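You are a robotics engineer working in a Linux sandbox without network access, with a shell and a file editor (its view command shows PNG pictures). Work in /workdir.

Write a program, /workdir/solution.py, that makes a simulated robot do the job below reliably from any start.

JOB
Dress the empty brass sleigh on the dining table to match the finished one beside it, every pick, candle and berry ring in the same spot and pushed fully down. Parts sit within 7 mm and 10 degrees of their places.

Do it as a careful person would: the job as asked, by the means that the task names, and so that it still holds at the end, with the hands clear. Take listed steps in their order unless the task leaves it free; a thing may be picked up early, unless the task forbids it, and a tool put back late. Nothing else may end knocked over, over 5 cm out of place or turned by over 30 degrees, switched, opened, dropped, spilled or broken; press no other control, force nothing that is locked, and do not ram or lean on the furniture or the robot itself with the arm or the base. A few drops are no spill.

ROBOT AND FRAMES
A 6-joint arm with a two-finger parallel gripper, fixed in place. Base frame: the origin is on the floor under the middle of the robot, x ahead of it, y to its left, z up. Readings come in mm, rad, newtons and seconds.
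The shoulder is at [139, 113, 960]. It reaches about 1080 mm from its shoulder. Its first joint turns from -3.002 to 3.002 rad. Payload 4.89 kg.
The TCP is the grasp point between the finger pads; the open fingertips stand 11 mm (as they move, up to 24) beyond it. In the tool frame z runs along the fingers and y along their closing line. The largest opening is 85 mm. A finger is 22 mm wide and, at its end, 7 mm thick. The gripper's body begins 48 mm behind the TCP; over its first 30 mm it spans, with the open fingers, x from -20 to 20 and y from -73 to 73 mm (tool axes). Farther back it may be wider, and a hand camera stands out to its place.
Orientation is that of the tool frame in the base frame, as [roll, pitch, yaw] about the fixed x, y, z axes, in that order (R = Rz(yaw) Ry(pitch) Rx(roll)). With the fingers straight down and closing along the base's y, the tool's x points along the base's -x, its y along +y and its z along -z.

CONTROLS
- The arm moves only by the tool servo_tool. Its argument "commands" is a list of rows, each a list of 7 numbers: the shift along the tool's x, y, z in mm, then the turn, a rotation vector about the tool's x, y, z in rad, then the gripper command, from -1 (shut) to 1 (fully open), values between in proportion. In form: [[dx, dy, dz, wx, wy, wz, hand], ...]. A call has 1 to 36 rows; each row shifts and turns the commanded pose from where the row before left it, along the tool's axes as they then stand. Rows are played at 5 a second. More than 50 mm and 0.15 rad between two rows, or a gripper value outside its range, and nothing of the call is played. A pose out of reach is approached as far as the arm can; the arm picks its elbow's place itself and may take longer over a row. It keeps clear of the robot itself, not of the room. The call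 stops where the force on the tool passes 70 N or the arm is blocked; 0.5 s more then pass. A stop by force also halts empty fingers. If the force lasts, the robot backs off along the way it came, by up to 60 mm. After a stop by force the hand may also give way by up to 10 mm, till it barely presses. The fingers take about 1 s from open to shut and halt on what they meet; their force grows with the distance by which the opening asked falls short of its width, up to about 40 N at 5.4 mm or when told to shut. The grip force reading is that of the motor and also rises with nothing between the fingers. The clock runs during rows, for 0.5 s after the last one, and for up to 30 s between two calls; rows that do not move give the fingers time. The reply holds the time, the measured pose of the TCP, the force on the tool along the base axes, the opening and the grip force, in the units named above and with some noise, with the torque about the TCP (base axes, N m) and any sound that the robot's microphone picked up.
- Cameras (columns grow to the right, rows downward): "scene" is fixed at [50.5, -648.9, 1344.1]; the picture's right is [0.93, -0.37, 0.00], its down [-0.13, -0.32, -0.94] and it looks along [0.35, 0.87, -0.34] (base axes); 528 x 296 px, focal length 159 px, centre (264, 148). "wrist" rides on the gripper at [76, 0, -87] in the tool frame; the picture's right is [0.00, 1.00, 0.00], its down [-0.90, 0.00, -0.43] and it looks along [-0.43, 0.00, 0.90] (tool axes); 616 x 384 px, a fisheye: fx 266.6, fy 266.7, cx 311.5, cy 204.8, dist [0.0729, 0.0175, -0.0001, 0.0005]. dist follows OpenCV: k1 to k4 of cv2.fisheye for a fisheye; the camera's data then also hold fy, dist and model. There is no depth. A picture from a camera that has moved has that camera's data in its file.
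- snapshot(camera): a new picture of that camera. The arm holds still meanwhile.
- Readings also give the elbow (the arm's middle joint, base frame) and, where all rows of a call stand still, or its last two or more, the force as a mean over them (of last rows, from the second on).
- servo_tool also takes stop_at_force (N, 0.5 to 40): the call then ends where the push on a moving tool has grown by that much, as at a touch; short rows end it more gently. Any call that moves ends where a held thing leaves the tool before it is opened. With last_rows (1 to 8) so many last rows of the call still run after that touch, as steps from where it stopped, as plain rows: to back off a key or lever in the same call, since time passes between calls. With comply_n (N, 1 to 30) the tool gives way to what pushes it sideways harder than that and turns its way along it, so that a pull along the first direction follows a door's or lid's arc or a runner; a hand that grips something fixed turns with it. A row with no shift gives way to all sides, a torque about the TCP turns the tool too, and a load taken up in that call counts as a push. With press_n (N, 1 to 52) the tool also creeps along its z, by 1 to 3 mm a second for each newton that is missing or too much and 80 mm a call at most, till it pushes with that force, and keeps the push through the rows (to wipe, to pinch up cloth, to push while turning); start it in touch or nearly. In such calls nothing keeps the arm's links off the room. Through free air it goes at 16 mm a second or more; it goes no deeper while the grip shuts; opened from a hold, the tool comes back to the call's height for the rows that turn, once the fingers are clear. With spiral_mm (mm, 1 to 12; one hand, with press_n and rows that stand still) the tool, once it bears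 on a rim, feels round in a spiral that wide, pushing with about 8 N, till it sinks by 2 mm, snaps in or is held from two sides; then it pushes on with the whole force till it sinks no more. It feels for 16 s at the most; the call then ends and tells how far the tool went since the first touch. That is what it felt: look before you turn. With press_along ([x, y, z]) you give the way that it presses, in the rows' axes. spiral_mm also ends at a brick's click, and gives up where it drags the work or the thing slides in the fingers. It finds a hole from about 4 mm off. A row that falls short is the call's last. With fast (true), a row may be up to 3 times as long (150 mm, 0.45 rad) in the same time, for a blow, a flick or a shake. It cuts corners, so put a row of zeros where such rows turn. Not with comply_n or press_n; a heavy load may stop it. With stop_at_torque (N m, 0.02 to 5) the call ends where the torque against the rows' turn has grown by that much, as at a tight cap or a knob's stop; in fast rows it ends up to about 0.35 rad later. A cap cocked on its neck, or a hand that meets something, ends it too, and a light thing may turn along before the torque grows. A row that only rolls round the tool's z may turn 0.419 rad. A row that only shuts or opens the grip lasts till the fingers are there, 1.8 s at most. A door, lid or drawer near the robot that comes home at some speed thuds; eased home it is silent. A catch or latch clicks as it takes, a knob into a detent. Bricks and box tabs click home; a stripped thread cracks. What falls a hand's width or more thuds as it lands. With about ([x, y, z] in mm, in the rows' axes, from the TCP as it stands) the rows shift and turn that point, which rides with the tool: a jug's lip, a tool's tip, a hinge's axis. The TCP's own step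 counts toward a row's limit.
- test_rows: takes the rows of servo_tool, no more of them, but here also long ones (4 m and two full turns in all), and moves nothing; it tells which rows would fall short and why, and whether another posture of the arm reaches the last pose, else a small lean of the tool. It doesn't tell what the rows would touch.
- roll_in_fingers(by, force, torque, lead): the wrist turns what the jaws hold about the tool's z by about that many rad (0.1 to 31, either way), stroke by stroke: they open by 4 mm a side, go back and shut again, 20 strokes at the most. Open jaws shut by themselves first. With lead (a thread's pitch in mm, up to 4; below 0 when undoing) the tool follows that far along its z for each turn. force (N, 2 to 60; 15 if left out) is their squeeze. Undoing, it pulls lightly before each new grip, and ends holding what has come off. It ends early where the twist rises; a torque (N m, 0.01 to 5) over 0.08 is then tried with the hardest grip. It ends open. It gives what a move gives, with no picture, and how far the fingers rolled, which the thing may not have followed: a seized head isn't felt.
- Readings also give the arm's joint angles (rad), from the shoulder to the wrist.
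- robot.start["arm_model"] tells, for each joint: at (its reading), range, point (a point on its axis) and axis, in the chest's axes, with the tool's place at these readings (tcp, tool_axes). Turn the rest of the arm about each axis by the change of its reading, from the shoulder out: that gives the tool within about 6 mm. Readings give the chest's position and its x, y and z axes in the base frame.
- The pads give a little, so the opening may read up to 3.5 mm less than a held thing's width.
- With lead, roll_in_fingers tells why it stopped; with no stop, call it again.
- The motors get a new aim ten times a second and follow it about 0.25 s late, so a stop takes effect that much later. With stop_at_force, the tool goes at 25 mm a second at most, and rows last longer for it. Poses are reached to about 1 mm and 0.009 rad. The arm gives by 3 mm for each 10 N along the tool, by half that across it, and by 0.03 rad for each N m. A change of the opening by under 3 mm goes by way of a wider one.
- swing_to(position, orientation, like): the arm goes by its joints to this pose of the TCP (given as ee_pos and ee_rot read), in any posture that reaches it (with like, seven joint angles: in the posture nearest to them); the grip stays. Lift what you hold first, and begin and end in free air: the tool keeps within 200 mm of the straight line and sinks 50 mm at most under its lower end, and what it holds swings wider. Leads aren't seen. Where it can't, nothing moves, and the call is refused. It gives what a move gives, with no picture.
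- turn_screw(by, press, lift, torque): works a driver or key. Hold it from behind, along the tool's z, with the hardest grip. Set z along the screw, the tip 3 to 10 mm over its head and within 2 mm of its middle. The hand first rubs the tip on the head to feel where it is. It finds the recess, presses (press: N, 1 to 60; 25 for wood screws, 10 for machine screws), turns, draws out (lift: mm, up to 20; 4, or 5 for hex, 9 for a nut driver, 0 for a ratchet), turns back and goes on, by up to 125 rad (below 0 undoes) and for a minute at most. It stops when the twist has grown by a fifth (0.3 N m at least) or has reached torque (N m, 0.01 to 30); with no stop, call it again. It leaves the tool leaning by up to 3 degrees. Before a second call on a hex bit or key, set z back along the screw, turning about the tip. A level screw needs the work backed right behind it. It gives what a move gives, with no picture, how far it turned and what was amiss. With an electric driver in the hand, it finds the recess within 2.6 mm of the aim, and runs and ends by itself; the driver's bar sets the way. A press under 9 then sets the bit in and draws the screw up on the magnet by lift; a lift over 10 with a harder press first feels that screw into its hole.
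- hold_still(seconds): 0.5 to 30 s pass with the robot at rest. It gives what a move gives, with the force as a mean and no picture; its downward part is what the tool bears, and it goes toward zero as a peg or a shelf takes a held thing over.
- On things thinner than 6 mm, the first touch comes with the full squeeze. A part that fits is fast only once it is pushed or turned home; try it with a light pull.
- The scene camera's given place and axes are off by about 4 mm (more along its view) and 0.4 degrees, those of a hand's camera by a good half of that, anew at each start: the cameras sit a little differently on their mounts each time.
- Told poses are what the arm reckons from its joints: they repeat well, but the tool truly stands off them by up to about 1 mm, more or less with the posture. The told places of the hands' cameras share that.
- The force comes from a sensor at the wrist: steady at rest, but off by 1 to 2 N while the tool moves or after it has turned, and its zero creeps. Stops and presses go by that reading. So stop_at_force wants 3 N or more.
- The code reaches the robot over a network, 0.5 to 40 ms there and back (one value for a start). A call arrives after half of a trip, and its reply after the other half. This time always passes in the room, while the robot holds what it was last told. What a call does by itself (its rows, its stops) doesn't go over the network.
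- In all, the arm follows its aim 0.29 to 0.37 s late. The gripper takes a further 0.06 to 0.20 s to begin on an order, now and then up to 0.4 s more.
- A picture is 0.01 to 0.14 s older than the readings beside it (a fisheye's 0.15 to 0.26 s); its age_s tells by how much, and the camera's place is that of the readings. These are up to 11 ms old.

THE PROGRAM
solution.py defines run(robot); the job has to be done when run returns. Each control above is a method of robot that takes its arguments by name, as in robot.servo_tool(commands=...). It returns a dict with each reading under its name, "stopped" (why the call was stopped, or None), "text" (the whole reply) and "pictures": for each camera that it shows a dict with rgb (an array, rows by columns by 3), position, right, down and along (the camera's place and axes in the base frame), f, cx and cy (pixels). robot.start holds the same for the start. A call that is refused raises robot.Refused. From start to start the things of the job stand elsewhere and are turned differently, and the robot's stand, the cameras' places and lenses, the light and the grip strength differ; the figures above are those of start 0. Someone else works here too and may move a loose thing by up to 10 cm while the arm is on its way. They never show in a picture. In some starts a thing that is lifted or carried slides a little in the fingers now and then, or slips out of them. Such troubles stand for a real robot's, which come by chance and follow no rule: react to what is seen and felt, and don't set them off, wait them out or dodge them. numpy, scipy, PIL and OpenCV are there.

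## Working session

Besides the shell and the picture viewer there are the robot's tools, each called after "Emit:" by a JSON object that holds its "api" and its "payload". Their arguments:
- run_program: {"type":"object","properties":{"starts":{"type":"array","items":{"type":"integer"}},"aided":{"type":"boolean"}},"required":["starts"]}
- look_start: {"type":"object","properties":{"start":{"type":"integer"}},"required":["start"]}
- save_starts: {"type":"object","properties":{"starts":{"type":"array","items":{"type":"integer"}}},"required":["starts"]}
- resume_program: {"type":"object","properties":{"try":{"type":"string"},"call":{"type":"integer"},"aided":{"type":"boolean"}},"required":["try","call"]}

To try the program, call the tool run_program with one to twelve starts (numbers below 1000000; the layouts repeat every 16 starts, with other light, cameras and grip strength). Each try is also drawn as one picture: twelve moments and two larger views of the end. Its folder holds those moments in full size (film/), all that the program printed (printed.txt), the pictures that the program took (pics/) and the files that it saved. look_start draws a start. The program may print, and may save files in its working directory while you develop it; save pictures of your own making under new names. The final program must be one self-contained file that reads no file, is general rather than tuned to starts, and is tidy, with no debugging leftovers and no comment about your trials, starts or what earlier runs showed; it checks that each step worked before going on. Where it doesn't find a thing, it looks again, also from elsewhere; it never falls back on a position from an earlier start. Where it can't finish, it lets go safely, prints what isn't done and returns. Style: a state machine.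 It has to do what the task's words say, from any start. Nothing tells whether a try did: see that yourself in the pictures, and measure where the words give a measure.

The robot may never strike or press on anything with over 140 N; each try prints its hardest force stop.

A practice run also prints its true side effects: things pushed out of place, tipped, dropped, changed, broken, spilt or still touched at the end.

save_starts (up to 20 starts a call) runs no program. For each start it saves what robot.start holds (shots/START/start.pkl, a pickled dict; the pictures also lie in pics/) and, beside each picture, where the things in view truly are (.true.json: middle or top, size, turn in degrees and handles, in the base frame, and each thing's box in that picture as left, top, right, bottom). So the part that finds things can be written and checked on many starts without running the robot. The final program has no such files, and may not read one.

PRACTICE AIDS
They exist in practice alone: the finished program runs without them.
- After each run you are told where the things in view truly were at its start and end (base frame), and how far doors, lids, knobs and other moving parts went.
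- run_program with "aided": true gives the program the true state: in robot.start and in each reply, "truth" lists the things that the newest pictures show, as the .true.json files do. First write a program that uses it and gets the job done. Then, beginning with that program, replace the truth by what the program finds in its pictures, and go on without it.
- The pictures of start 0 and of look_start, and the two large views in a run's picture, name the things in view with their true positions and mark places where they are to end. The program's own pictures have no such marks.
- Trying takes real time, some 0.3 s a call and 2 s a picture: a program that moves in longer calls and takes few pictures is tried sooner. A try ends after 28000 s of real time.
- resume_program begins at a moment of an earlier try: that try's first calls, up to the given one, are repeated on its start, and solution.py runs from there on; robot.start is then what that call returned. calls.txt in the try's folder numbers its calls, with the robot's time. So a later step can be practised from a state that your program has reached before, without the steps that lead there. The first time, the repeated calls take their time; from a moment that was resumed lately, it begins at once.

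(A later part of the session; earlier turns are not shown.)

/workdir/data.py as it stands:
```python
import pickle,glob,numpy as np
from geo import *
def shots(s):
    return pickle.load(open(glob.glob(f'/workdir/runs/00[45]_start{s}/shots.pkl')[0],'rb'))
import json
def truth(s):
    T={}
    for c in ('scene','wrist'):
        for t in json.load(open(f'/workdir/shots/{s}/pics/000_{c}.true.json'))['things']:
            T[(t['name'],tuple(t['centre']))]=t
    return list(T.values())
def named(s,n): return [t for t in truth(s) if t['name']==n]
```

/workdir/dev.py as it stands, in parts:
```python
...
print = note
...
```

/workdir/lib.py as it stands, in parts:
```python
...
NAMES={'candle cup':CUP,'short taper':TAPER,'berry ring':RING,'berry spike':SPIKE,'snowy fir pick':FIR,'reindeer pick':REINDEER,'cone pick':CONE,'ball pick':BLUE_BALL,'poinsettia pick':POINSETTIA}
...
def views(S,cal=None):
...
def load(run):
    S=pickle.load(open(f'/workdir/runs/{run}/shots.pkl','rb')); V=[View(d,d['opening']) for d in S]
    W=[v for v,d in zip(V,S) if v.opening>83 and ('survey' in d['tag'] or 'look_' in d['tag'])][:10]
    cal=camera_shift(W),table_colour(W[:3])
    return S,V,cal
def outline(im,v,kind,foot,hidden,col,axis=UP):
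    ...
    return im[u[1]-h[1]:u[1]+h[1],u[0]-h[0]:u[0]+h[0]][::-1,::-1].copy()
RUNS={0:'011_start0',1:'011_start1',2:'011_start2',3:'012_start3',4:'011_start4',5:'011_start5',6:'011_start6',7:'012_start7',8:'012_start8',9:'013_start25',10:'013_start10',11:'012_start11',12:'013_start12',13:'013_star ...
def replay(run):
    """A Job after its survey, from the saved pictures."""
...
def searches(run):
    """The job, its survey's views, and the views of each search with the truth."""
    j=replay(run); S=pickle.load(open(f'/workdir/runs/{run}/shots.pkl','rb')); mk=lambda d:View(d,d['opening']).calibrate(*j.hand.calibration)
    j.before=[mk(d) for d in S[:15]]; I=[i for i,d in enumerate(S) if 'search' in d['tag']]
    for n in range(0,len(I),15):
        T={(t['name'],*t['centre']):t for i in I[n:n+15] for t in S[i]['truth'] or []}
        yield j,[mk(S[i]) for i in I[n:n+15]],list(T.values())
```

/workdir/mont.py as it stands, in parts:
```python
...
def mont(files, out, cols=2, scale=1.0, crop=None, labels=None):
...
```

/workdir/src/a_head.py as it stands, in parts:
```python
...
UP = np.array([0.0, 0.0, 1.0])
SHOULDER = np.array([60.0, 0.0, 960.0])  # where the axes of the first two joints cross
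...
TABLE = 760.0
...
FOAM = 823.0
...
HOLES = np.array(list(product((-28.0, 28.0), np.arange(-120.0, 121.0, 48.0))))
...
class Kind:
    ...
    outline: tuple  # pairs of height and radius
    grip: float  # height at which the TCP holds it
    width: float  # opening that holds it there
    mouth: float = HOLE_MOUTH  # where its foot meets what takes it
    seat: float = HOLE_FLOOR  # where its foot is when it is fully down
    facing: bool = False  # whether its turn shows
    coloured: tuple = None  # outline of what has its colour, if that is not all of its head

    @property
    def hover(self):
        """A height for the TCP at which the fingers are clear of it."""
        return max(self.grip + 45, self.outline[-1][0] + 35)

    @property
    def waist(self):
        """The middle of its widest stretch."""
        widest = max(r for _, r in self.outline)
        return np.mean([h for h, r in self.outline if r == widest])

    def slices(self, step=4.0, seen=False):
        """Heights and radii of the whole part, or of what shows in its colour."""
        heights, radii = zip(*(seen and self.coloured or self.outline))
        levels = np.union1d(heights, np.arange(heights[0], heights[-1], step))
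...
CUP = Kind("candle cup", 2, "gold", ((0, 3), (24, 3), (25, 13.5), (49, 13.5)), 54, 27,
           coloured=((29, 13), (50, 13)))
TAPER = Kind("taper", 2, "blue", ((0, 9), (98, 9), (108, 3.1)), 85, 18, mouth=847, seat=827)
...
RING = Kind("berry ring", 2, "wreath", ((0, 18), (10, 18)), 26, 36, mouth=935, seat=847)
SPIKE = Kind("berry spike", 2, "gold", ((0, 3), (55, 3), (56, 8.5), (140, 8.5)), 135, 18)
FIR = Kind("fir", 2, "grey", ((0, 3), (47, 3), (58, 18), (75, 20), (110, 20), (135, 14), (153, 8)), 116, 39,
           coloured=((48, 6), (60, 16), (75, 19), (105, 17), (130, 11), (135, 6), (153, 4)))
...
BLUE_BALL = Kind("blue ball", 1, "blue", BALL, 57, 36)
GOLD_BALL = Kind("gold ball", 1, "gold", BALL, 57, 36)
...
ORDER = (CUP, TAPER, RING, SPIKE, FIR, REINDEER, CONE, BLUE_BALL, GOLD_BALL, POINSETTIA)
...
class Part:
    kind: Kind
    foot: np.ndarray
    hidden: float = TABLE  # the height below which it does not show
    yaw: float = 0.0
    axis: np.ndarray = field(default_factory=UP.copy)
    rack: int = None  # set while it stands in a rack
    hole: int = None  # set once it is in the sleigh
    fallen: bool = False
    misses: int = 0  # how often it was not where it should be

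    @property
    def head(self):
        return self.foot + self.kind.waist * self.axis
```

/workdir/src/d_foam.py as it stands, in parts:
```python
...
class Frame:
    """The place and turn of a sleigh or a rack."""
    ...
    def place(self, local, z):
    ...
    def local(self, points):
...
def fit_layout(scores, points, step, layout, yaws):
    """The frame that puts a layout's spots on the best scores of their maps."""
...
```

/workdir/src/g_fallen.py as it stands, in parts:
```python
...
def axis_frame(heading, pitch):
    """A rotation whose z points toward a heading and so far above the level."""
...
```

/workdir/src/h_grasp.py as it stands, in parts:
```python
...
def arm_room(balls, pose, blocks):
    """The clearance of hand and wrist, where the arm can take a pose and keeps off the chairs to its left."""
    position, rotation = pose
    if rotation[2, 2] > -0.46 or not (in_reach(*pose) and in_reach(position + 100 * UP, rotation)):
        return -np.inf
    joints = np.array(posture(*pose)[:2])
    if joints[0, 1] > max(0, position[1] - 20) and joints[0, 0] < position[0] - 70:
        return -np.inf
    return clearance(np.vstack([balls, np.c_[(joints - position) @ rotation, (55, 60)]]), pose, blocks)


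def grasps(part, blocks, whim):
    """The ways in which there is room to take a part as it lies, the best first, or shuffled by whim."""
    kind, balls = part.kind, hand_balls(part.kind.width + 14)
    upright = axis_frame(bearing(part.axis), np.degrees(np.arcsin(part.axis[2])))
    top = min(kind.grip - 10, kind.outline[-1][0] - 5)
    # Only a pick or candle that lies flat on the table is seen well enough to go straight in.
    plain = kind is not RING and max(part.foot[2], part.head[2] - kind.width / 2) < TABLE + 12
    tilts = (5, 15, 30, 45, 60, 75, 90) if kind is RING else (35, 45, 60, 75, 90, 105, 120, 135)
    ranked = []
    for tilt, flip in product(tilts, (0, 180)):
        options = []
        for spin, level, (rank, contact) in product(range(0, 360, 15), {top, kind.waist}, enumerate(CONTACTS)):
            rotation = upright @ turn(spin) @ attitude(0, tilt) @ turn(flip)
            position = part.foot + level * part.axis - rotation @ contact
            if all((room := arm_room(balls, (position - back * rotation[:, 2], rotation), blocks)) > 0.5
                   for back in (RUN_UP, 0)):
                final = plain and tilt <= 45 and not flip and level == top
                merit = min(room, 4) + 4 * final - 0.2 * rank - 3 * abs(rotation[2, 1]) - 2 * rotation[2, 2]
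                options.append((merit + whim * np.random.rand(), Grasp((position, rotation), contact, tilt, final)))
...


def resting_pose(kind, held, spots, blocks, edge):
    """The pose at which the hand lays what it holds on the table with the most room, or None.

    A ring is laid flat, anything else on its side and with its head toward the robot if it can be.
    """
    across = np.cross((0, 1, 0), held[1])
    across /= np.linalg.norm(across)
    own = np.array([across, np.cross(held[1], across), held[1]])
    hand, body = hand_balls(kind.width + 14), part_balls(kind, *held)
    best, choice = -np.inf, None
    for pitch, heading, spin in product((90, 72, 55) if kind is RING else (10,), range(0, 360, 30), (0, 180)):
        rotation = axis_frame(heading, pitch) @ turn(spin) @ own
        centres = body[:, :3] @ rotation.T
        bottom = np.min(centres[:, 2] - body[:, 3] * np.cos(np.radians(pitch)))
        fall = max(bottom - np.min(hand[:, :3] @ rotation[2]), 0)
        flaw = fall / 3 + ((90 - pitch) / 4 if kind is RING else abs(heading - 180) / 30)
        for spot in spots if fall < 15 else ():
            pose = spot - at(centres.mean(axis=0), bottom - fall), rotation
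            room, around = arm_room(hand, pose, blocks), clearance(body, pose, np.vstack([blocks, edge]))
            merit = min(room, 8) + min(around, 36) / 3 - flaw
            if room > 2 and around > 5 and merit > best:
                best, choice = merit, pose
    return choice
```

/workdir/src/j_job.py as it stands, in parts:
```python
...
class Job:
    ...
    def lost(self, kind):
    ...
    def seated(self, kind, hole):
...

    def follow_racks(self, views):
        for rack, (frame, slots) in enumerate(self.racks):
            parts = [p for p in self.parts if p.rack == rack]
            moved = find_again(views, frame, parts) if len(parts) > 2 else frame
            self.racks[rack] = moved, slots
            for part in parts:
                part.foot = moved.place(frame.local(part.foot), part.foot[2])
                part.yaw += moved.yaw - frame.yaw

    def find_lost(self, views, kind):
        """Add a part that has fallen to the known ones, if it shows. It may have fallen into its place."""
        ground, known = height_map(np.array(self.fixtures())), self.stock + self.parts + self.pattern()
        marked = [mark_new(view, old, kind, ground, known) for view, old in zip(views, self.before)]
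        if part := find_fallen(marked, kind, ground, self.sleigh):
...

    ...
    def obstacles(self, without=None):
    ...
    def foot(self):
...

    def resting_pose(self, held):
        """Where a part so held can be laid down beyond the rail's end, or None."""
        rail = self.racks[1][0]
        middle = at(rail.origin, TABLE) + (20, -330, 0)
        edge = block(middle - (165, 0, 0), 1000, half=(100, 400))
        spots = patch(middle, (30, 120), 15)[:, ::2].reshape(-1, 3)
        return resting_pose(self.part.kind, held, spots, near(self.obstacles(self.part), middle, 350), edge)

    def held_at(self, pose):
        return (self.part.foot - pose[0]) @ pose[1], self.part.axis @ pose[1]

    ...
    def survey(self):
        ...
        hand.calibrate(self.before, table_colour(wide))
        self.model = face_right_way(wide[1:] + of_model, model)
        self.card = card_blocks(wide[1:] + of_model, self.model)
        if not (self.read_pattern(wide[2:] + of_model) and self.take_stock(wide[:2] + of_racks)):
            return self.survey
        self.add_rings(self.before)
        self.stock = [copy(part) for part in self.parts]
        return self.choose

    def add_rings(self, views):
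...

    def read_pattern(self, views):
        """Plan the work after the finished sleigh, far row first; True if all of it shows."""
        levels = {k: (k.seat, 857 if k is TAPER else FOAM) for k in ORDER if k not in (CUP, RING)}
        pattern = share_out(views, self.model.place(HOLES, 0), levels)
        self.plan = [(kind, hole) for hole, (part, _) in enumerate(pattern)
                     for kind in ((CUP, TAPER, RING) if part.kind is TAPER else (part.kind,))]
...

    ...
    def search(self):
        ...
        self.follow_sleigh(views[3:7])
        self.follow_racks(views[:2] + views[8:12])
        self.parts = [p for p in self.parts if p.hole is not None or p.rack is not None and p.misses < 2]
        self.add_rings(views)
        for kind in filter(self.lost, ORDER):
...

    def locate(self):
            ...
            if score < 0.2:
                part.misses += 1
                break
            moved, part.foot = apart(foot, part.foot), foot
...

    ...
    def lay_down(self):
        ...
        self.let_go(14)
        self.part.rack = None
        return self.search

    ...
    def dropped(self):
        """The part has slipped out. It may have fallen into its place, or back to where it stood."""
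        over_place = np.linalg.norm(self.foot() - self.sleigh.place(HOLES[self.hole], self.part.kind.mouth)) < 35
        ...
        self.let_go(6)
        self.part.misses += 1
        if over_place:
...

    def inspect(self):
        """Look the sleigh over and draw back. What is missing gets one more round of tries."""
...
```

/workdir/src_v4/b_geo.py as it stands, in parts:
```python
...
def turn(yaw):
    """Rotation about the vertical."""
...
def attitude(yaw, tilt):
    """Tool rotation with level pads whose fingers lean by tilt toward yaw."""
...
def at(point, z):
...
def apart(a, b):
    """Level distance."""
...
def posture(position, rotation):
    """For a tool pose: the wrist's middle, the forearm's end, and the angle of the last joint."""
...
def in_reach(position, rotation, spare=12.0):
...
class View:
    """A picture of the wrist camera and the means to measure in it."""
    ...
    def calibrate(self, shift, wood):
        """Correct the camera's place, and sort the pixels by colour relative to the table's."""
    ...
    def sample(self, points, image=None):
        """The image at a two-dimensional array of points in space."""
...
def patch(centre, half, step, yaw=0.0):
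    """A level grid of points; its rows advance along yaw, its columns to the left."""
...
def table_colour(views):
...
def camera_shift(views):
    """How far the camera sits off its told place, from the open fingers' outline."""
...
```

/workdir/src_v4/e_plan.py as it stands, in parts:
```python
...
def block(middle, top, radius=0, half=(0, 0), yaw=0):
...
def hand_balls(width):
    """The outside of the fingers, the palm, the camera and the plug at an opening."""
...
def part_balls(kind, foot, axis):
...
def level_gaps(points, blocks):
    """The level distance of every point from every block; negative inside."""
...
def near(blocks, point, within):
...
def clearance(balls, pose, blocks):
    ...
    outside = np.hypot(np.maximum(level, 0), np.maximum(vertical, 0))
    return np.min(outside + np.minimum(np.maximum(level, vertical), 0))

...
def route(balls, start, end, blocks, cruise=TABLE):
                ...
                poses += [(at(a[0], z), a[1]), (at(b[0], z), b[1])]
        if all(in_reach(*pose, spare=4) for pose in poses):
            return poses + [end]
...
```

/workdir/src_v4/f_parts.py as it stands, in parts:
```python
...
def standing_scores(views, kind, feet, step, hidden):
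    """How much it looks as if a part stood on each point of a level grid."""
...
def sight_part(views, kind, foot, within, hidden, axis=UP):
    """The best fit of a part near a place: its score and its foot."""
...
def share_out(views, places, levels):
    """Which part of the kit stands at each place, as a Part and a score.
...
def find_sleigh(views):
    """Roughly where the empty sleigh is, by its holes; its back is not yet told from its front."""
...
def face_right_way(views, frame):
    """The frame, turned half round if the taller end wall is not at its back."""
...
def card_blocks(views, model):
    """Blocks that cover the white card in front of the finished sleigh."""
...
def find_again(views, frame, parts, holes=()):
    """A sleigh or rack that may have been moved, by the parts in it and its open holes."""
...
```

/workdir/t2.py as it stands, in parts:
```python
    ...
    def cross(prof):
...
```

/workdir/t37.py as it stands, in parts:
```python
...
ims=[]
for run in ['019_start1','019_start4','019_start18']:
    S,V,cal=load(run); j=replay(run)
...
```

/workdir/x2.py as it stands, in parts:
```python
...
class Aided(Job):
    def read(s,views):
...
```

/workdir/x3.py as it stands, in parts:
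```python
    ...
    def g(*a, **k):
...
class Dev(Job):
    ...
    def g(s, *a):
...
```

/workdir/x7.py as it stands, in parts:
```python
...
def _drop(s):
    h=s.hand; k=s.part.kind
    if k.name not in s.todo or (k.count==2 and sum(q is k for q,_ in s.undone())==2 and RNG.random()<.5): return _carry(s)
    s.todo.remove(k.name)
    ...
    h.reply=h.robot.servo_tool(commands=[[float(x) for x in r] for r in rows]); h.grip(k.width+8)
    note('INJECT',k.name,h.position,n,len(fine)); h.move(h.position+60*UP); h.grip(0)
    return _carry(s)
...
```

```bash
cd /workdir && cat > ed.py <<'E'
def sub(f,a,b,n=1):
    f='/workdir/src/'+f; s=open(f).read(); assert s.count(a)==n,(a,s.count(a)); open(f,'w').write(s.replace(a,b))
def between(f,a,b,new):
    f='/workdir/src/'+f; s=open(f).read(); i=s.index(a); j=s.index(b,i) if b else len(s); open(f,'w').write(s[:i]+new+s[j:])
E
python3 - <<'E'
from ed import *
J='j_job.py'
sub('a_head.py','    misses: int = 0  # how often it was not where it should be\n','')
sub('e_plan.py','if all(in_reach(*pose, spare=4) for pose in poses):','if all(in_reach(*pose, spare=4) or np.linalg.norm(pose[0] - start[0]) < 3 for pose in poses):')
sub(J,'                part.misses += 1\n','')
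sub(J,'self.stock = [copy(part) for part in self.parts]','self.stock = list(self.parts)')
sub(J,'        self.part.rack = None\n','')
between(J,'        self.part.misses += 1','    def inspect','''        return self.verify if over_place else self.search

''')
sub(J,'It may have fallen into its place, or back to where it stood.','It may have fallen into its place.')
between(J,'    def follow_racks','    def find_lost','''    def follow_racks(self, views):
        """Find the racks again, and add the parts that still stand in them to the known ones."""
        for rack, (frame, slots) in enumerate(self.racks):
            parts = [p for p in self.stock if p.rack == rack]
            moved = find_again(views, frame, parts)
            self.racks[rack] = moved, slots
            for part in parts:
                part.foot = moved.place(frame.local(part.foot), part.foot[2])
                part.yaw += moved.yaw - frame.yaw
                if self.lost(part.kind) and sight_part(views, part.kind, part.foot, 5, part.hidden)[0] > 0.2:
                    self.parts.append(part)

''')
sub(J,'''        self.follow_racks(views[:2] + views[8:12])
        self.parts = [p for p in self.parts if p.hole is not None or p.rack is not None and p.misses < 2]
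''','''        self.parts = [part for part in self.parts if part.hole is not None]
        self.follow_racks(views[:2] + views[8:12])
''')
H='h_grasp.py'
sub(H,'''    top = min(kind.grip - 10, kind.outline[-1][0] - 5)
''','''    levels = {kind.hold, kind.waist, kind.waist - 25 * (kind.outline[-1][0] > 100)}
''')
sub(H,'{top, kind.waist}','levels')
sub(H,'level == top','level == kind.hold')
sub('a_head.py','''    @property
    def waist(self):''','''    @property
    def hold(self):
        """The height at which the pads bear on it."""
        return min(self.grip - 10, self.outline[-1][0] - 5)

    @property
    def waist(self):''')
between(H,'def resting_pose',None,'''def resting_pose(kind, held, spots, blocks, edge):
    """The pose at which the hand lays what it holds on the table with the most room, or None.

    A ring is laid flat, anything else on its side and so that the hand can get at its head.
    """
    across = np.cross((0, 1, 0), held[1])
    across /= np.linalg.norm(across)
    own = np.array([across, np.cross(held[1], across), held[1]])
    hand, body = hand_balls(kind.width + 14), part_balls(kind, *held)
    best, choice = -np.inf, None
    for pitch, heading, spin in product((90, 72, 55) if kind is RING else (10,), range(0, 360, 20), (0, 180)):
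        rotation = axis_frame(heading, pitch) @ turn(spin) @ own
        centres = body[:, :3] @ rotation.T
        bottom = np.min(centres[:, 2] - body[:, 3] * np.cos(np.radians(pitch)))
        fall = max(bottom - np.min(hand[:, :3] @ rotation[2]), 0)
        again = attitude(0, 30) if kind is RING else axis_frame(heading, 5) @ attitude(0, 45)
        for spot in spots if fall < 15 else ():
            pose = spot - at(centres.mean(axis=0), bottom - fall), rotation
            room, around = arm_room(hand, pose, blocks), clearance(body, pose, np.vstack([blocks, edge]))
            if room > 2 and around > 5:
                head = pose[0] + rotation @ (held[0] + kind.hold * held[1])
                later = arm_room(hand, (at(head - 10 * again[:, 2], TABLE + 28), again), blocks)
                merit = min(room, 8) + min(around, 30) / 3 + np.clip(later, -9, 15) - fall / 3 + pitch / 4
                if merit > best:
                    best, choice = merit, pose
    return choice


''')
E
cat > t39.py <<'E'
from lib import *
import sys,time
for run,n,kinds in [('020_start0',0,[TAPER]),('020_start0',3,[GOLD_BALL]),('020_start3',0,[CUP]),('020_start3',3,[BLUE_BALL]),('020_start5',2,[SPIKE,FIR])]:
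    j,V,T=list(searches(run))[n]; j.parts=[]
    for kind,hole in j.plan:
        s=j.seated(kind,hole)
        if any(NAMES.get(t['name']) is (BLUE_BALL if kind is GOLD_BALL else kind) and apart(t['centre'],s.foot)<6 and t.get('tilt',0)<8 for t in T): j.parts.append(s)
    j.follow_racks(V[:2]+V[8:12]); j.add_rings(V)
    for kind in kinds:
        t0=time.time(); j.find_lost(V,kind); p=j.part=j.parts[-1]; t1=time.time()
        table = block(j.racks[1][0].origin + (380, 0, 0), TABLE - 2.5, half=(500, 1000))
        W=grasps(p,np.vstack([near(j.obstacles(p), p.head, 330), table]),0); t2=time.time()
        print(run,kind.name,p.head,p.axis,[(g.tilt,bool(g.final)) for g in W[:4]])
        if W:
            h=j.held_at(W[0].pose); r=j.resting_pose(h); print('   rest',r[0],r[1]@h[1],'times',np.diff([t0,t1,t2,time.time()]))
            ax=r[1]@h[1]; foot=r[0]+r[1]@h[0]; q=Part(kind,foot,axis=ax)
            print('   again',[(g.tilt,bool(g.final)) for g in grasps(q,np.vstack([near(j.obstacles(p), q.head, 330), table]),0)[:3]])
E
python3 t39.py
```

```text
numpy/_core/fromnumeric.py:3860: RuntimeWarning: Mean of empty slice.
  return _methods._mean(a, axis=axis, dtype=dtype,
numpy/_core/_methods.py:144: RuntimeWarning: invalid value encountered in scalar divide
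  ret = ret.dtype.type(ret / rcount)
Traceback (most recent call last):
  File "/workdir/t39.py", line 8, in <module>
    j.follow_racks(V[:2]+V[8:12]); j.add_rings(V)
    ~~~~~~~~~~~~~~^^^^^^^^^^^^^^^
  File "/workdir/src/j_job.py", line 98, in follow_racks
    moved = find_again(views, frame, parts)
  File "/workdir/src/f_parts.py", line 164, in find_again
    quality, moved = fit_layout(scores, feet, step, layout, frame.yaw + np.arange(-30, 30.1, 1.0))
                     ~~~~~~~~~~^^^^^^^^^^^^^^^^^^^^^^^^^^^^^^^^^^^^^^^^^^^^^^^^^^^^^^^^^^^^^^^^^^^
  File "/workdir/src/d_foam.py", line 73, in fit_layout
    for score, (x, y) in zip(scores, layout @ turn(yaw)[:2, :2].T / step):
                                     ~~~~~~~^~~~~~~~~~~~~~~~~~~~~
ValueError: matmul: Input operand 1 has a mismatch in its core dimension 0, with gufunc signature (n?,k),(k,m?)->(n?,m?) (size 2 is different from 0)
```

```bash
cd /workdir && python3 - <<'E'
from lib import *
j=replay('020_start0'); print([(p.kind.name,p.rack) for p in j.stock], len(j.racks))
E
grep -n "def follow_racks" -A14 src/j_job.py; grep -n "self.stock" src/j_job.py
```

```text
[] 2
94:    def follow_racks(self, views):
95-        """Find the racks again, and add the parts that still stand in them to the known ones."""
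96-        for rack, (frame, slots) in enumerate(self.racks):
97-            parts = [p for p in self.stock if p.rack == rack]
98-            moved = find_again(views, frame, parts)
99-            self.racks[rack] = moved, slots
100-            for part in parts:
101-                part.foot = moved.place(frame.local(part.foot), part.foot[2])
102-                part.yaw += moved.yaw - frame.yaw
103-                if self.lost(part.kind) and sight_part(views, part.kind, part.foot, 5, part.hidden)[0] > 0.2:
104-                    self.parts.append(part)
105-
106-    def find_lost(self, views, kind):
107-        """Add a part that has fallen to the known ones, if it shows. It may have fallen into its place."""
108-        ground, known = height_map(np.array(self.fixtures())), self.stock + self.parts + self.pattern()
30:        self.before, self.stock = [], []  # views of the table, and its parts, as they were found
55:            print("The sleigh is dressed." if self.stock else "Not done: all of the job.")
97:            parts = [p for p in self.stock if p.rack == rack]
108:        ground, known = height_map(np.array(self.fixtures())), self.stock + self.parts + self.pattern()
297:        self.stock = list(self.parts)
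```

```bash
cd /workdir && grep -c "STATE survey" runs/020_start*/log.txt; grep "^STATE survey\|^share_out" runs/020_start0/log.txt | cut -c1-330; grep "^share_out" runs/020_start[35]/log.txt | cut -c1-330
```

```text
runs/020_start0/log.txt:2
runs/020_start3/log.txt:1
runs/020_start5/log.txt:1
STATE survey None None tries 0
share_out read_pattern [('poinsettia', 0.07), ('reindeer', 0.45), ('gold ball', 0.54), ('poinsettia', 0.45), ('cone', 0.68), ('blue ball', 0.84), ('fir', 0.41), ('fir', 0.73), ('taper', 0.82), ('berry spike', 0.49), ('berry spike', 0.55), ('taper', 0.8)]
STATE survey None None tries 0
share_out read_pattern [('reindeer', 0.48), ('gold ball', 0.56), ('poinsettia', 0.44), ('cone', 0.66), ('blue ball', 0.83), ('poinsettia', 0.49), ('fir', 0.69), ('taper', 0.82), ('berry spike', 0.4), ('berry spike', 0.53), ('taper', 0.79), ('fir', 0.63)]
share_out take_stock [('poinsettia', 0.55), ('poinsettia', 0.55), ('berry spike', 0.49), ('taper', 0.79), ('berry spike', 0.47), ('fir', 0.64), ('taper', 0.69), ('fir', 0.65), ('candle cup', 0.74), ('candle cup', 0.75), ('cone', 0.71), ('blue ball', 0.83), ('gold ball', 0.6), ('reindeer', 0.47)]
runs/020_start3/log.txt:share_out read_pattern [('reindeer', 0.54), ('gold ball', 0.61), ('poinsettia', 0.49), ('cone', 0.7), ('blue ball', 0.86), ('poinsettia', 0.52), ('fir', 0.48), ('taper', 0.79), ('berry spike', 0.53), ('berry spike', 0.63), ('taper', 0.84), ('fir', 0.64)]
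runs/020_start3/log.txt:share_out take_stock [('poinsettia', 0.56), ('poinsettia', 0.55), ('berry spike', 0.63), ('taper', 0.83), ('berry spike', 0.62), ('fir', 0.65), ('taper', 0.77), ('fir', 0.72), ('candle cup', 0.71), ('candle cup', 0.68), ('cone', 0.73), ('blue ball', 0.79), ('gold ball', 0.66), ('reindeer', 0.51)]
runs/020_start5/log.txt:share_out read_pattern [('reindeer', 0.47), ('gold ball', 0.56), ('poinsettia', 0.45), ('cone', 0.71), ('blue ball', 0.86), ('poinsettia', 0.46), ('fir', 0.48), ('taper', 0.81), ('berry spike', 0.56), ('berry spike', 0.55), ('taper', 0.83), ('fir', 0.6)]
runs/020_start5/log.txt:share_out take_stock [('poinsettia', 0.48), ('poinsettia', 0.47), ('berry spike', 0.46), ('taper', 0.78), ('berry spike', 0.49), ('fir', 0.52), ('taper', 0.76), ('fir', 0.56), ('candle cup', 0.71), ('candle cup', 0.66), ('cone', 0.66), ('blue ball', 0.87), ('gold ball', 0.63), ('reindeer', 0.45)]
```

```bash
cd /workdir && cat > t40.py <<'E'
from lib import *
import sys
for run in ['020_start0','020_start3','020_start5','019_start1','019_start4','019_start18','017_start15','017_start17','017_start19','017_start20','017_start21','017_start22','017_start25','013_start10','013_start12','013_start13','013_start26','013_start40','012_start11','012_start14','012_start7']:
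    S=pickle.load(open(f'runs/{run}/shots.pkl','rb'))[:16]; V=[View(d,d['opening']) for d in S]
    cal=camera_shift(V[:3]),table_colour(V[:3]); [v.calibrate(*cal) for v in V]
    sl=find_sleigh(V[:3]); close=[v for v in V[3:15] if v.tcp[1]<sl.origin[1]-250][-3:]
    out=[]
    for W in (V[1:3],V[1:3]+close,V[2:3]+close):
        step=2.0; feet = patch(at(sl.origin + (-30, -430, 0), 0), (200, 300), step)
        score = np.max([standing_scores(W, kind, feet + kind.seat * UP, step, FOAM) for kind in ORDER if kind not in (CUP, RING)], axis=0)
        q,f=fit_layout([score]*12,feet,step,HOLES,np.arange(-30,30.1,1.0))
        val=lambda d:np.mean([score[apart(feet,p)<3].max() for p in f.place(HOLES+(0,d),0)])
        out.append(f'{f.origin[0]:.0f} {f.origin[1]:.0f} {f.yaw:.0f} q {val(0):.2f} m {val(0)-max(val(48),val(-48)):.3f}')
    print(run,len(close),' | '.join(out))
E
python3 t40.py
```

```text
020_start0 3 916 -777 5 q 0.42 m 0.008 | 908 -729 5 q 0.43 m 0.006 | 908 -729 5 q 0.46 m 0.011
020_start3 3 885 -679 -3 q 0.46 m 0.013 | 885 -679 -3 q 0.45 m 0.027 | 883 -679 -3 q 0.46 m 0.031
020_start5 3 867 -640 3 q 0.45 m 0.020 | 867 -640 3 q 0.44 m 0.028 | 867 -640 3 q 0.45 m 0.023
019_start1 3 789 -744 -1 q 0.47 m 0.023 | 789 -744 -1 q 0.45 m 0.035 | 789 -744 -1 q 0.46 m 0.034
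019_start4 3 792 -702 5 q 0.46 m 0.025 | 792 -702 5 q 0.45 m 0.032 | 792 -702 5 q 0.47 m 0.025
019_start18 3 912 -638 0 q 0.42 m 0.001 | 912 -638 0 q 0.42 m 0.018 | 912 -638 0 q 0.42 m 0.011
017_start15 3 801 -652 0 q 0.48 m 0.018 | 803 -654 0 q 0.45 m 0.033 | 803 -654 0 q 0.47 m 0.031
017_start17 3 792 -745 0 q 0.47 m 0.026 | 792 -745 0 q 0.45 m 0.031 | 792 -745 0 q 0.46 m 0.027
017_start19 3 886 -682 -3 q 0.44 m 0.024 | 884 -680 -3 q 0.43 m 0.030 | 882 -680 -2 q 0.44 m 0.032
017_start20 3 792 -701 5 q 0.48 m 0.029 | 792 -701 5 q 0.46 m 0.027 | 792 -701 5 q 0.47 m 0.025
017_start21 3 869 -639 3 q 0.47 m 0.023 | 869 -639 3 q 0.44 m 0.023 | 869 -639 3 q 0.45 m 0.016
017_start22 3 819 -736 4 q 0.46 m 0.023 | 819 -736 4 q 0.45 m 0.030 | 819 -736 4 q 0.47 m 0.031
017_start25 3 788 -763 1 q 0.45 m 0.020 | 786 -761 1 q 0.44 m 0.024 | 788 -761 0 q 0.46 m 0.019
013_start10 3 868 -746 13 q 0.43 m 0.028 | 868 -746 13 q 0.43 m 0.018 | 868 -746 13 q 0.45 m 0.010
013_start12 3 878 -644 3 q 0.45 m 0.016 | 876 -644 4 q 0.43 m 0.022 | 876 -644 4 q 0.44 m 0.018
013_start13 3 785 -632 -2 q 0.48 m 0.029 | 785 -632 -3 q 0.45 m 0.028 | 785 -632 -3 q 0.46 m 0.030
013_start26 3 866 -745 13 q 0.42 m 0.029 | 866 -745 13 q 0.43 m 0.017 | 868 -745 12 q 0.45 m 0.008
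013_start40 3 903 -643 2 q 0.44 m 0.007 | 901 -643 1 q 0.44 m 0.027 | 903 -643 2 q 0.43 m 0.017
012_start11 3 861 -692 1 q 0.45 m 0.015 | 861 -692 2 q 0.43 m 0.018 | 861 -690 0 q 0.45 m 0.018
012_start14 3 844 -755 -1 q 0.46 m 0.015 | 844 -755 -1 q 0.45 m 0.025 | 844 -755 -1 q 0.47 m 0.028
012_start7 3 895 -632 0 q 0.45 m -0.001 | 895 -632 0 q 0.44 m 0.014 | 895 -632 0 q 0.45 m 0.011
```

```bash
cd /workdir && python3 - <<'E'
from ed import *
J='j_job.py'
sub(J,'''        self.model = face_right_way(wide[1:] + of_model, model)
        self.card = card_blocks(wide[1:] + of_model, self.model)
        if not (self.read_pattern(wide[2:] + of_model) and''','''        if not (self.read_pattern(wide[1:] + of_model, model) and''')
sub(J,'def read_pattern(self, views):','def read_pattern(self, views, model):')
sub(J,'''        pattern = share_out(views, self.model.place(HOLES, 0), levels)
''','''        # Its end walls look like golden parts, so it may have been found one hole too far along.
        frames = [face_right_way(views, Frame(model.place((0, y), 0), model.yaw)) for y in (-48, 0, 48)]
        self.model, pattern = max(((frame, share_out(views[1:], frame.place(HOLES, 0), levels)) for frame in frames),
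                                  key=lambda fit: sum(score for _, score in fit[1]))
        self.card = card_blocks(views, self.model)
''')
E
rm runs/020_start0/job2.pkl; sed -i "s/j.before=\[mk(d) for d in S\[:15\]\]/j.before=[mk(d) for d in S if 'look_round' in d['tag']][:15]/" lib.py; python3 t39.py
```

```text
020_start0 taper [ 905.84   93.33 1005.51] [ 0.08 -0.18  0.98] [(35, False), (35, False), (45, False), (45, False)]
   rest [ 841.57 -468.9   784.51] [-0.75 -0.63  0.17] times [7.05 1.2  0.71]
   again [(60, False), (60, False), (45, False)]
020_start0 gold ball [ 806.09 -188.77  806.62] [-0.16 -0.93  0.32] [(75, False), (75, False), (60, False), (60, False)]Traceback (most recent call last):
  File "/workdir/t39.py", line 15, in <module>
    h=j.held_at(W[0].pose); r=j.resting_pose(h); print('   rest',r[0],r[1]@h[1],'times',np.diff([t0,t1,t2,time.time()]))
                                                                 ~^^^
TypeError: 'NoneType' object is not subscriptable
```

```bash
cd /workdir && sed -i "s/j.before=\[mk(d) for d in S if 'look_round' in d\['tag'\]\]\[:15\]/n=open(f'runs\/{run}\/log.txt').read().count('STATE survey'); j.before=[mk(d) for d in S[15*n-15:15*n]]/" lib.py && sed -i "s/r=j.resting_pose(h); print/r=j.resting_pose(h)\n            if r is None: print('   no rest',W[0]); continue\n            print/" t39.py && python3 t39.py
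```

```text
020_start0 taper [787.3   40.3  797.63] [-0.99 -0.14  0.01] [(90, False), (90, False), (75, False), (105, False)]
   rest [ 780.93 -568.97  796.08] [ 0.75 -0.63  0.17] times [13.95  3.12  0.93]
   again [(105, False), (90, False), (120, False)]
020_start0 gold ball [ 806.45 -188.83  806.33] [-0.16 -0.94  0.31] [(75, False), (75, False), (60, False), (60, False)]
   no rest Grasp(pose=(array([ 806.52, -188.41,  814.32]), array([[ 0.17,  0.99, -0.01],
       [ 0.98, -0.17, -0.05],
       [-0.05,  0.  , -1.  ]])), contact=array([0, 0, 8]), tilt=75, final=np.False_)
020_start3 candle cup [ 847.88 -231.16  834.73] [-0.44 -0.9  -0.05] [(90, False), (90, False), (105, False), (75, False)]
   rest [ 767.59 -498.14  793.69] [-0.75 -0.63  0.17] times [8.63 4.05 1.69]
   again [(45, True), (35, True), (75, False)]
020_start3 blue ball [ 786.99 -252.58  779.44] [ 0.89 -0.4  -0.23] [(120, False), (135, False), (135, False), (105, False)]
   rest [ 734.65 -501.73  792.28] [0.49 0.85 0.17] times [13.43  2.38  2.27]
   again [(45, True), (35, True), (75, False)]
020_start5 berry spike [903.63  42.19 771.78] [-0.58 -0.81  0.08] []
020_start5 fir [816.91 -33.6  782.07] [-0.45 -0.89  0.07] []
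```

```bash
cd /workdir && cat > t37.py <<'E'
from lib import *
import sys
ims=[]
for run in ['020_start0','020_start5']:
    j,V,T=list(searches(run))[0 if run[-1]=='0' else 2]
    P=patch(np.array([820,-350,TABLE]),(200,620),1.0)
    a,b,c=[V[i].sample(P) for i in (2,1,0)]; im=np.where((P[...,1]<-430)[...,None],a,np.where((P[...,1]<-170)[...,None],b,c))
    B=j.obstacles(); g=cv2.resize(np.array([level_gaps(row[::4],B).min(axis=1) for row in P[::4]]),P.shape[1::-1])
    im=np.clip(im,0,255).astype(np.uint8)[...,::-1].copy(); im[abs(g)<0.8]=(0,0,255); im[abs(P[...,0]-j.racks[1][0].origin[0]+45)<.6]=(255,0,0)
    ims.append(im[::-1,::-1].copy())
mont(ims,'v/a.png',1,1.0)
E
python3 t37.py
```

```text
(no output)
```

View /workdir/v/a.png

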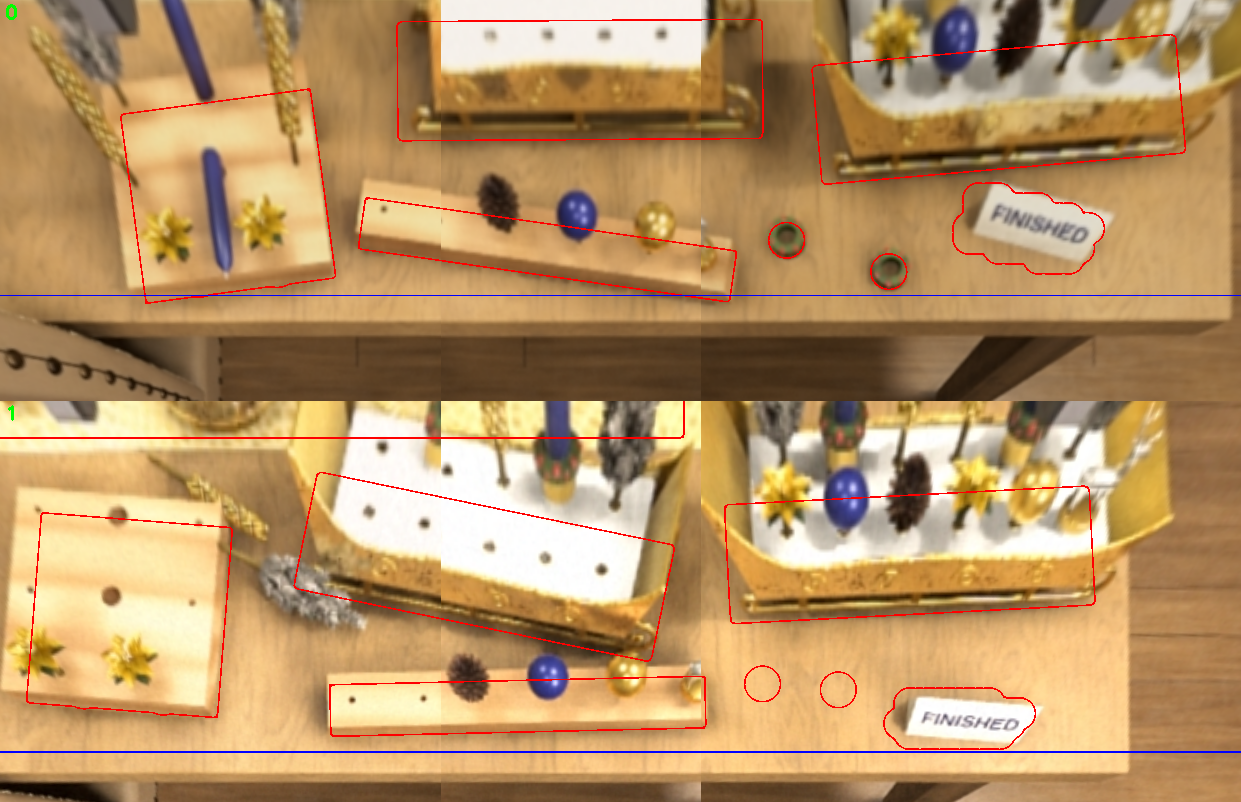

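```bash
cd /workdir && python3 - <<'E'
from ed import *
J='j_job.py'; H='h_grasp.py'
between(J,'    def resting_pose','    def held_at','''    def resting_pose(self, held):
        """Where a part so held can be laid down on the open table round the rail, or None."""
        rail = at(self.racks[1][0].origin, TABLE)
        blocks, edge = self.obstacles(self.part), block(rail - (155, 0, 0), 1000, half=(100, 900))
        spots = patch(rail + (35, -130, 0), (45, 330), 15)[:, ::2].reshape(-1, 3)
        roomiest = np.argsort(-level_gaps(spots, np.vstack([blocks, edge])).min(axis=1))[:40]
        return resting_pose(self.part.kind, held, spots[roomiest], blocks, edge)

''')
sub(H,'''    levels = {kind.hold, kind.waist, kind.waist - 25 * (kind.outline[-1][0] > 100)}
''','''    levels = {kind.hold} | {h for h in kind.waist + np.arange(-50, 51, 25)
                            if np.interp(h, *zip(*kind.outline), left=0, right=0) > 8}
''')
sub(H,'''    return clearance(np.vstack([balls, np.c_[(joints - position) @ rotation, (55, 60)]]), pose, blocks)
''','''    arm = np.c_[(joints - position) @ rotation, (55, 60)]
    return min(clearance(arm, pose, blocks), clearance(balls, pose, near(blocks, position - 90 * rotation[:, 2], 150)))
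''')
sub('e_plan.py','return np.min(outside + np.minimum(np.maximum(level, vertical), 0))','return np.min(outside + np.minimum(np.maximum(level, vertical), 0), initial=100)')
E
sed -i 's/h.move(h.position+60\*UP); h.grip(0)/h.move(h.position+20*UP)/; s/^    return _carry(s)$/    return s.dropped/; s/^NDROP=4/NDROP=3/' x7.py; python3 t39.py
```

```text
020_start0 taper [787.3   40.3  797.63] [-0.99 -0.14  0.01] [(90, False), (90, False), (75, False), (105, False)]
   rest [ 828.86 -430.57  791.74] [ 0.17 -0.97  0.17] times [11.53  3.01  0.71]
   again [(105, False), (105, False), (90, False)]
020_start0 gold ball [ 806.45 -188.83  806.33] [-0.16 -0.94  0.31] [(75, False), (75, False), (60, False), (60, False)]
   rest [ 831.47 -487.23  785.7 ] [-0.93  0.34  0.17] times [11.45  1.44  0.74]
   again [(45, True), (35, True), (75, False)]
020_start3 candle cup [ 847.88 -231.16  834.73] [-0.44 -0.9  -0.05] [(90, False), (90, False), (105, False), (75, False)]
   rest [ 767.59 -508.14  793.69] [-0.75 -0.63  0.17] times [8.56 1.18 0.62]
   again [(45, True), (35, True), (75, False)]
020_start3 blue ball [ 786.99 -252.58  779.44] [ 0.89 -0.4  -0.23] [(120, False), (135, False), (135, False), (105, False)]
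   rest [ 719.65 -541.73  792.28] [0.49 0.85 0.17] times [7.99 0.6  0.47]
   again [(45, True), (35, True), (90, False)]
020_start5 berry spike [903.63  42.19 771.78] [-0.58 -0.81  0.08] []
020_start5 fir [816.91 -33.6  782.07] [-0.45 -0.89  0.07] []
```

```bash
cd /workdir && cat > t41.py <<'E'
from lib import *
j=replay('020_start0'); p=j.part=[q for q in j.parts if q.kind is TAPER][0]
B=j.obstacles(p); hand=hand_balls(32)
for head in [(740,-570),(745,-690),(815,-420),(810,-500)]:
  print(head)
  for heading in range(60,300,20):
    again=axis_frame(heading,5)@attitude(0,45); pose=(at(np.array([*head,0])-10*again[:,2],TABLE+28),again)
    print('  ',heading,round(arm_room(hand,pose,B),1),'j6',round(posture(*pose)[2]),in_reach(*pose),in_reach(pose[0]+100*UP,again),round(np.linalg.norm(posture(*pose)[1]-SHOULDER)),end=';')
  print()
E
python3 t41.py
```

```text
(740, -570)
   60 8.3 j6 -101 True True 764;   80 -15.5 j6 -126 True True 715;   100 -8.7 j6 -149 True True 677;   120 -inf j6 -169 False False 649;   140 -inf j6 172 False False 638;   160 7.2 j6 152 True True 644;   180 5.9 j6 129 True True 668;   200 3.5 j6 104 True True 709;   220 7.5 j6 78 True True 765;   240 -inf j6 55 False False 828;   260 -inf j6 36 False False 886;   280 -inf j6 21 False False 931;
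(745, -690)
   60 -inf j6 -108 False False 835;   80 -12.3 j6 -133 True True 789;   100 -7.0 j6 -154 True True 753;   120 -inf j6 -174 False False 730;   140 -inf j6 168 False False 724;   160 5.8 j6 148 True True 735;   180 2.4 j6 125 True True 763;   200 -inf j6 99 False False 807;   220 -inf j6 74 False False 865;   240 -inf j6 51 False False 928;   260 -inf j6 33 False False 983;   280 -inf j6 18 False False 1025;
(815, -420)
   60 -4.7 j6 -86 True True 772;   80 -1.4 j6 -113 True True 718;   100 -12.0 j6 -137 True True 673;   120 -1.5 j6 -159 True True 639;   140 -inf j6 -178 False False 618;   160 -10.5 j6 163 True True 615;   180 -11.0 j6 142 True True 629;   200 -9.3 j6 117 True True 661;   220 -9.6 j6 91 True True 709;   240 -15.3 j6 66 True True 771;   260 -inf j6 46 False False 833;   280 -inf j6 29 False False 885;
(810, -500)
   60 -3.0 j6 -93 True True 796;   80 -0.1 j6 -119 True True 744;   100 -14.9 j6 -142 True True 702;   120 -11.1 j6 -163 True True 671;   140 -inf j6 178 False False 654;   160 -8.2 j6 159 True True 654;   180 -14.0 j6 137 True True 673;   200 3.0 j6 113 True True 708;   220 9.2 j6 86 True True 760;   240 -inf j6 62 False False 822;   260 -inf j6 42 False False 883;   280 -inf j6 26 False False 932;
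```

```bash
cd /workdir && python3 - <<'E'
from ed import *
J='j_job.py'
sub(J,'''        spots = patch(rail + (35, -130, 0), (45, 330), 15)[:, ::2].reshape(-1, 3)
        roomiest = np.argsort(-level_gaps(spots, np.vstack([blocks, edge])).min(axis=1))[:40]
        return resting_pose(self.part.kind, held, spots[roomiest], blocks, edge)
''','''        spots = patch(rail + (24, -130, 0), (48, 330), 12).reshape(-1, 3)
        return resting_pose(self.part.kind, held, spots[level_gaps(spots, blocks).min(axis=1) > 25], blocks, edge)
''')
E
python3 t39.py | head -12 && ./mk.sh dev.py x3.py x7.py
```

```text
020_start0 taper [787.3   40.3  797.63] [-0.99 -0.14  0.01] [(90, False), (90, False), (75, False), (105, False)]
   rest [ 823.86 -418.57  791.74] [ 0.17 -0.97  0.17] times [8.33 1.99 1.33]
   again [(90, False), (90, False), (105, False)]
020_start0 gold ball [ 806.45 -188.83  806.33] [-0.16 -0.94  0.31] [(75, False), (75, False), (60, False), (60, False)]
   rest [ 814.47 -445.23  785.7 ] [-0.93  0.34  0.17] times [9.87 1.39 1.6 ]
   again [(45, True), (35, True), (75, False)]
020_start3 candle cup [ 847.88 -231.16  834.73] [-0.44 -0.9  -0.05] [(90, False), (90, False), (105, False), (75, False)]
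   rest [ 768.59 -508.14  793.69] [-0.75 -0.63  0.17] times [5.97 1.81 2.42]
   again [(45, True), (35, True), (75, False)]
020_start3 blue ball [ 786.99 -252.58  779.44] [ 0.89 -0.4  -0.23] [(120, False), (135, False), (135, False), (105, False)]
   rest [ 741.65 -511.73  792.28] [0.49 0.85 0.17] times [9.56 0.9  2.62]
   again [(45, True), (75, False), (75, False)]
```

```bash
cd /workdir && cat > t41.py <<'E'
from lib import *
j=replay('020_start0'); p=j.part=[q for q in j.parts if q.kind is TAPER][0]
p.foot=np.array([787.3,40.3,797.6])+49*np.array([.99,.14,0]); p.axis=np.array([-.99,-.14,0.01])
B=j.obstacles(p); table = block(j.racks[1][0].origin + (380, 0, 0), TABLE - 2.5, half=(500, 1000))
print(j.racks[1][0],j.model,[q.foot for q in j.parts if q.kind is RING])
for g in grasps(p,np.vstack([near(B, p.head, 330), table]),0):
    h=j.held_at(g.pose); r=j.resting_pose(h); print(g.tilt,h[0],h[1],r and (r[0],r[1]@h[1]))
kind=TAPER; held=h; rail = at(j.racks[1][0].origin, TABLE); edge=block(rail - (155, 0, 0), 1000, half=(100, 900))
for c in [(770,-565),(780,-570)]:
  for hd in (160,180,200,220):
    ax=axis_frame(hd,10)[:,2]; body=part_balls(kind,-54*ax,ax); pose=(np.array([*c,778.]),np.eye(3))
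    print(c,hd,clearance(body,pose,B),clearance(body,pose,np.array([edge])))
E
python3 t41.py
```

```text
Frame(origin=array([ 770.25, -276.79,  765.3 ]), yaw=np.float64(-8.235849316357873)) Frame(origin=array([ 911.82, -729.18,    0.  ]), yaw=np.float64(5.0)) [array([ 779.84, -516.48,  760.  ]), array([ 748.34, -618.98,  760.  ])]
90 [24. -0. 19.] [-1.  0. -0.] (array([ 823.86, -418.57,  791.74]), array([ 0.17, -0.97,  0.17]))
90 [-24.   0.  19.] [ 1.  0. -0.] (array([ 823.86, -418.57,  791.74]), array([ 0.17, -0.97,  0.17]))
75 [15.18  0.   26.21] [-0.97  0.   -0.26] (array([ 823.36, -403.69,  793.65]), array([ 0.17, -0.97,  0.17]))
105 [-31.18  -0.    13.79] [0.97 0.   0.26] (array([ 824.23, -432.64,  794.54]), array([ 0.17, -0.97,  0.17]))
75 [-15.18  -0.    26.21] [ 0.97  0.   -0.26] (array([ 825.15, -493.89,  793.65]), array([-0.17,  0.97,  0.17]))
(770, -565) 160 9.770305953283668 1.6764921356874765
(770, -565) 180 4.990154300609319 -1.5306312934622839
(770, -565) 200 9.321671918701892 1.6764921356874765
(770, -565) 220 3.952255908804961 10.911036005480492
(780, -570) 160 0.2441376861044393 11.676492135687477
(780, -570) 180 -4.53601396656984 8.469368706537717
(780, -570) 200 -1.8285266588072702 11.676492135687477
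(780, -570) 220 6.030884736533413 20.91103600548049
```

```bash
cd /workdir && python3 - <<'E'
from ed import *
sub('j_job.py','block(rail - (155, 0, 0), 1000','block(rail - (172, 0, 0), 1000')
E
python3 t39.py | head -6 && ./mk.sh dev.py x3.py x7.py
```

```text
020_start0 taper [787.3   40.3  797.63] [-0.99 -0.14  0.01] [(90, False), (90, False), (75, False), (105, False)]
   rest [ 823.86 -418.57  791.74] [ 0.17 -0.97  0.17] times [9.76 2.39 1.5 ]
   again [(90, False), (90, False), (105, False)]
020_start0 gold ball [ 806.45 -188.83  806.33] [-0.16 -0.94  0.31] [(75, False), (75, False), (60, False), (60, False)]
   rest [ 807.05 -451.78  785.7 ] [-0.49  0.85  0.17] times [9.39 0.99 1.29]
   again [(45, True), (35, True), (75, False)]
```

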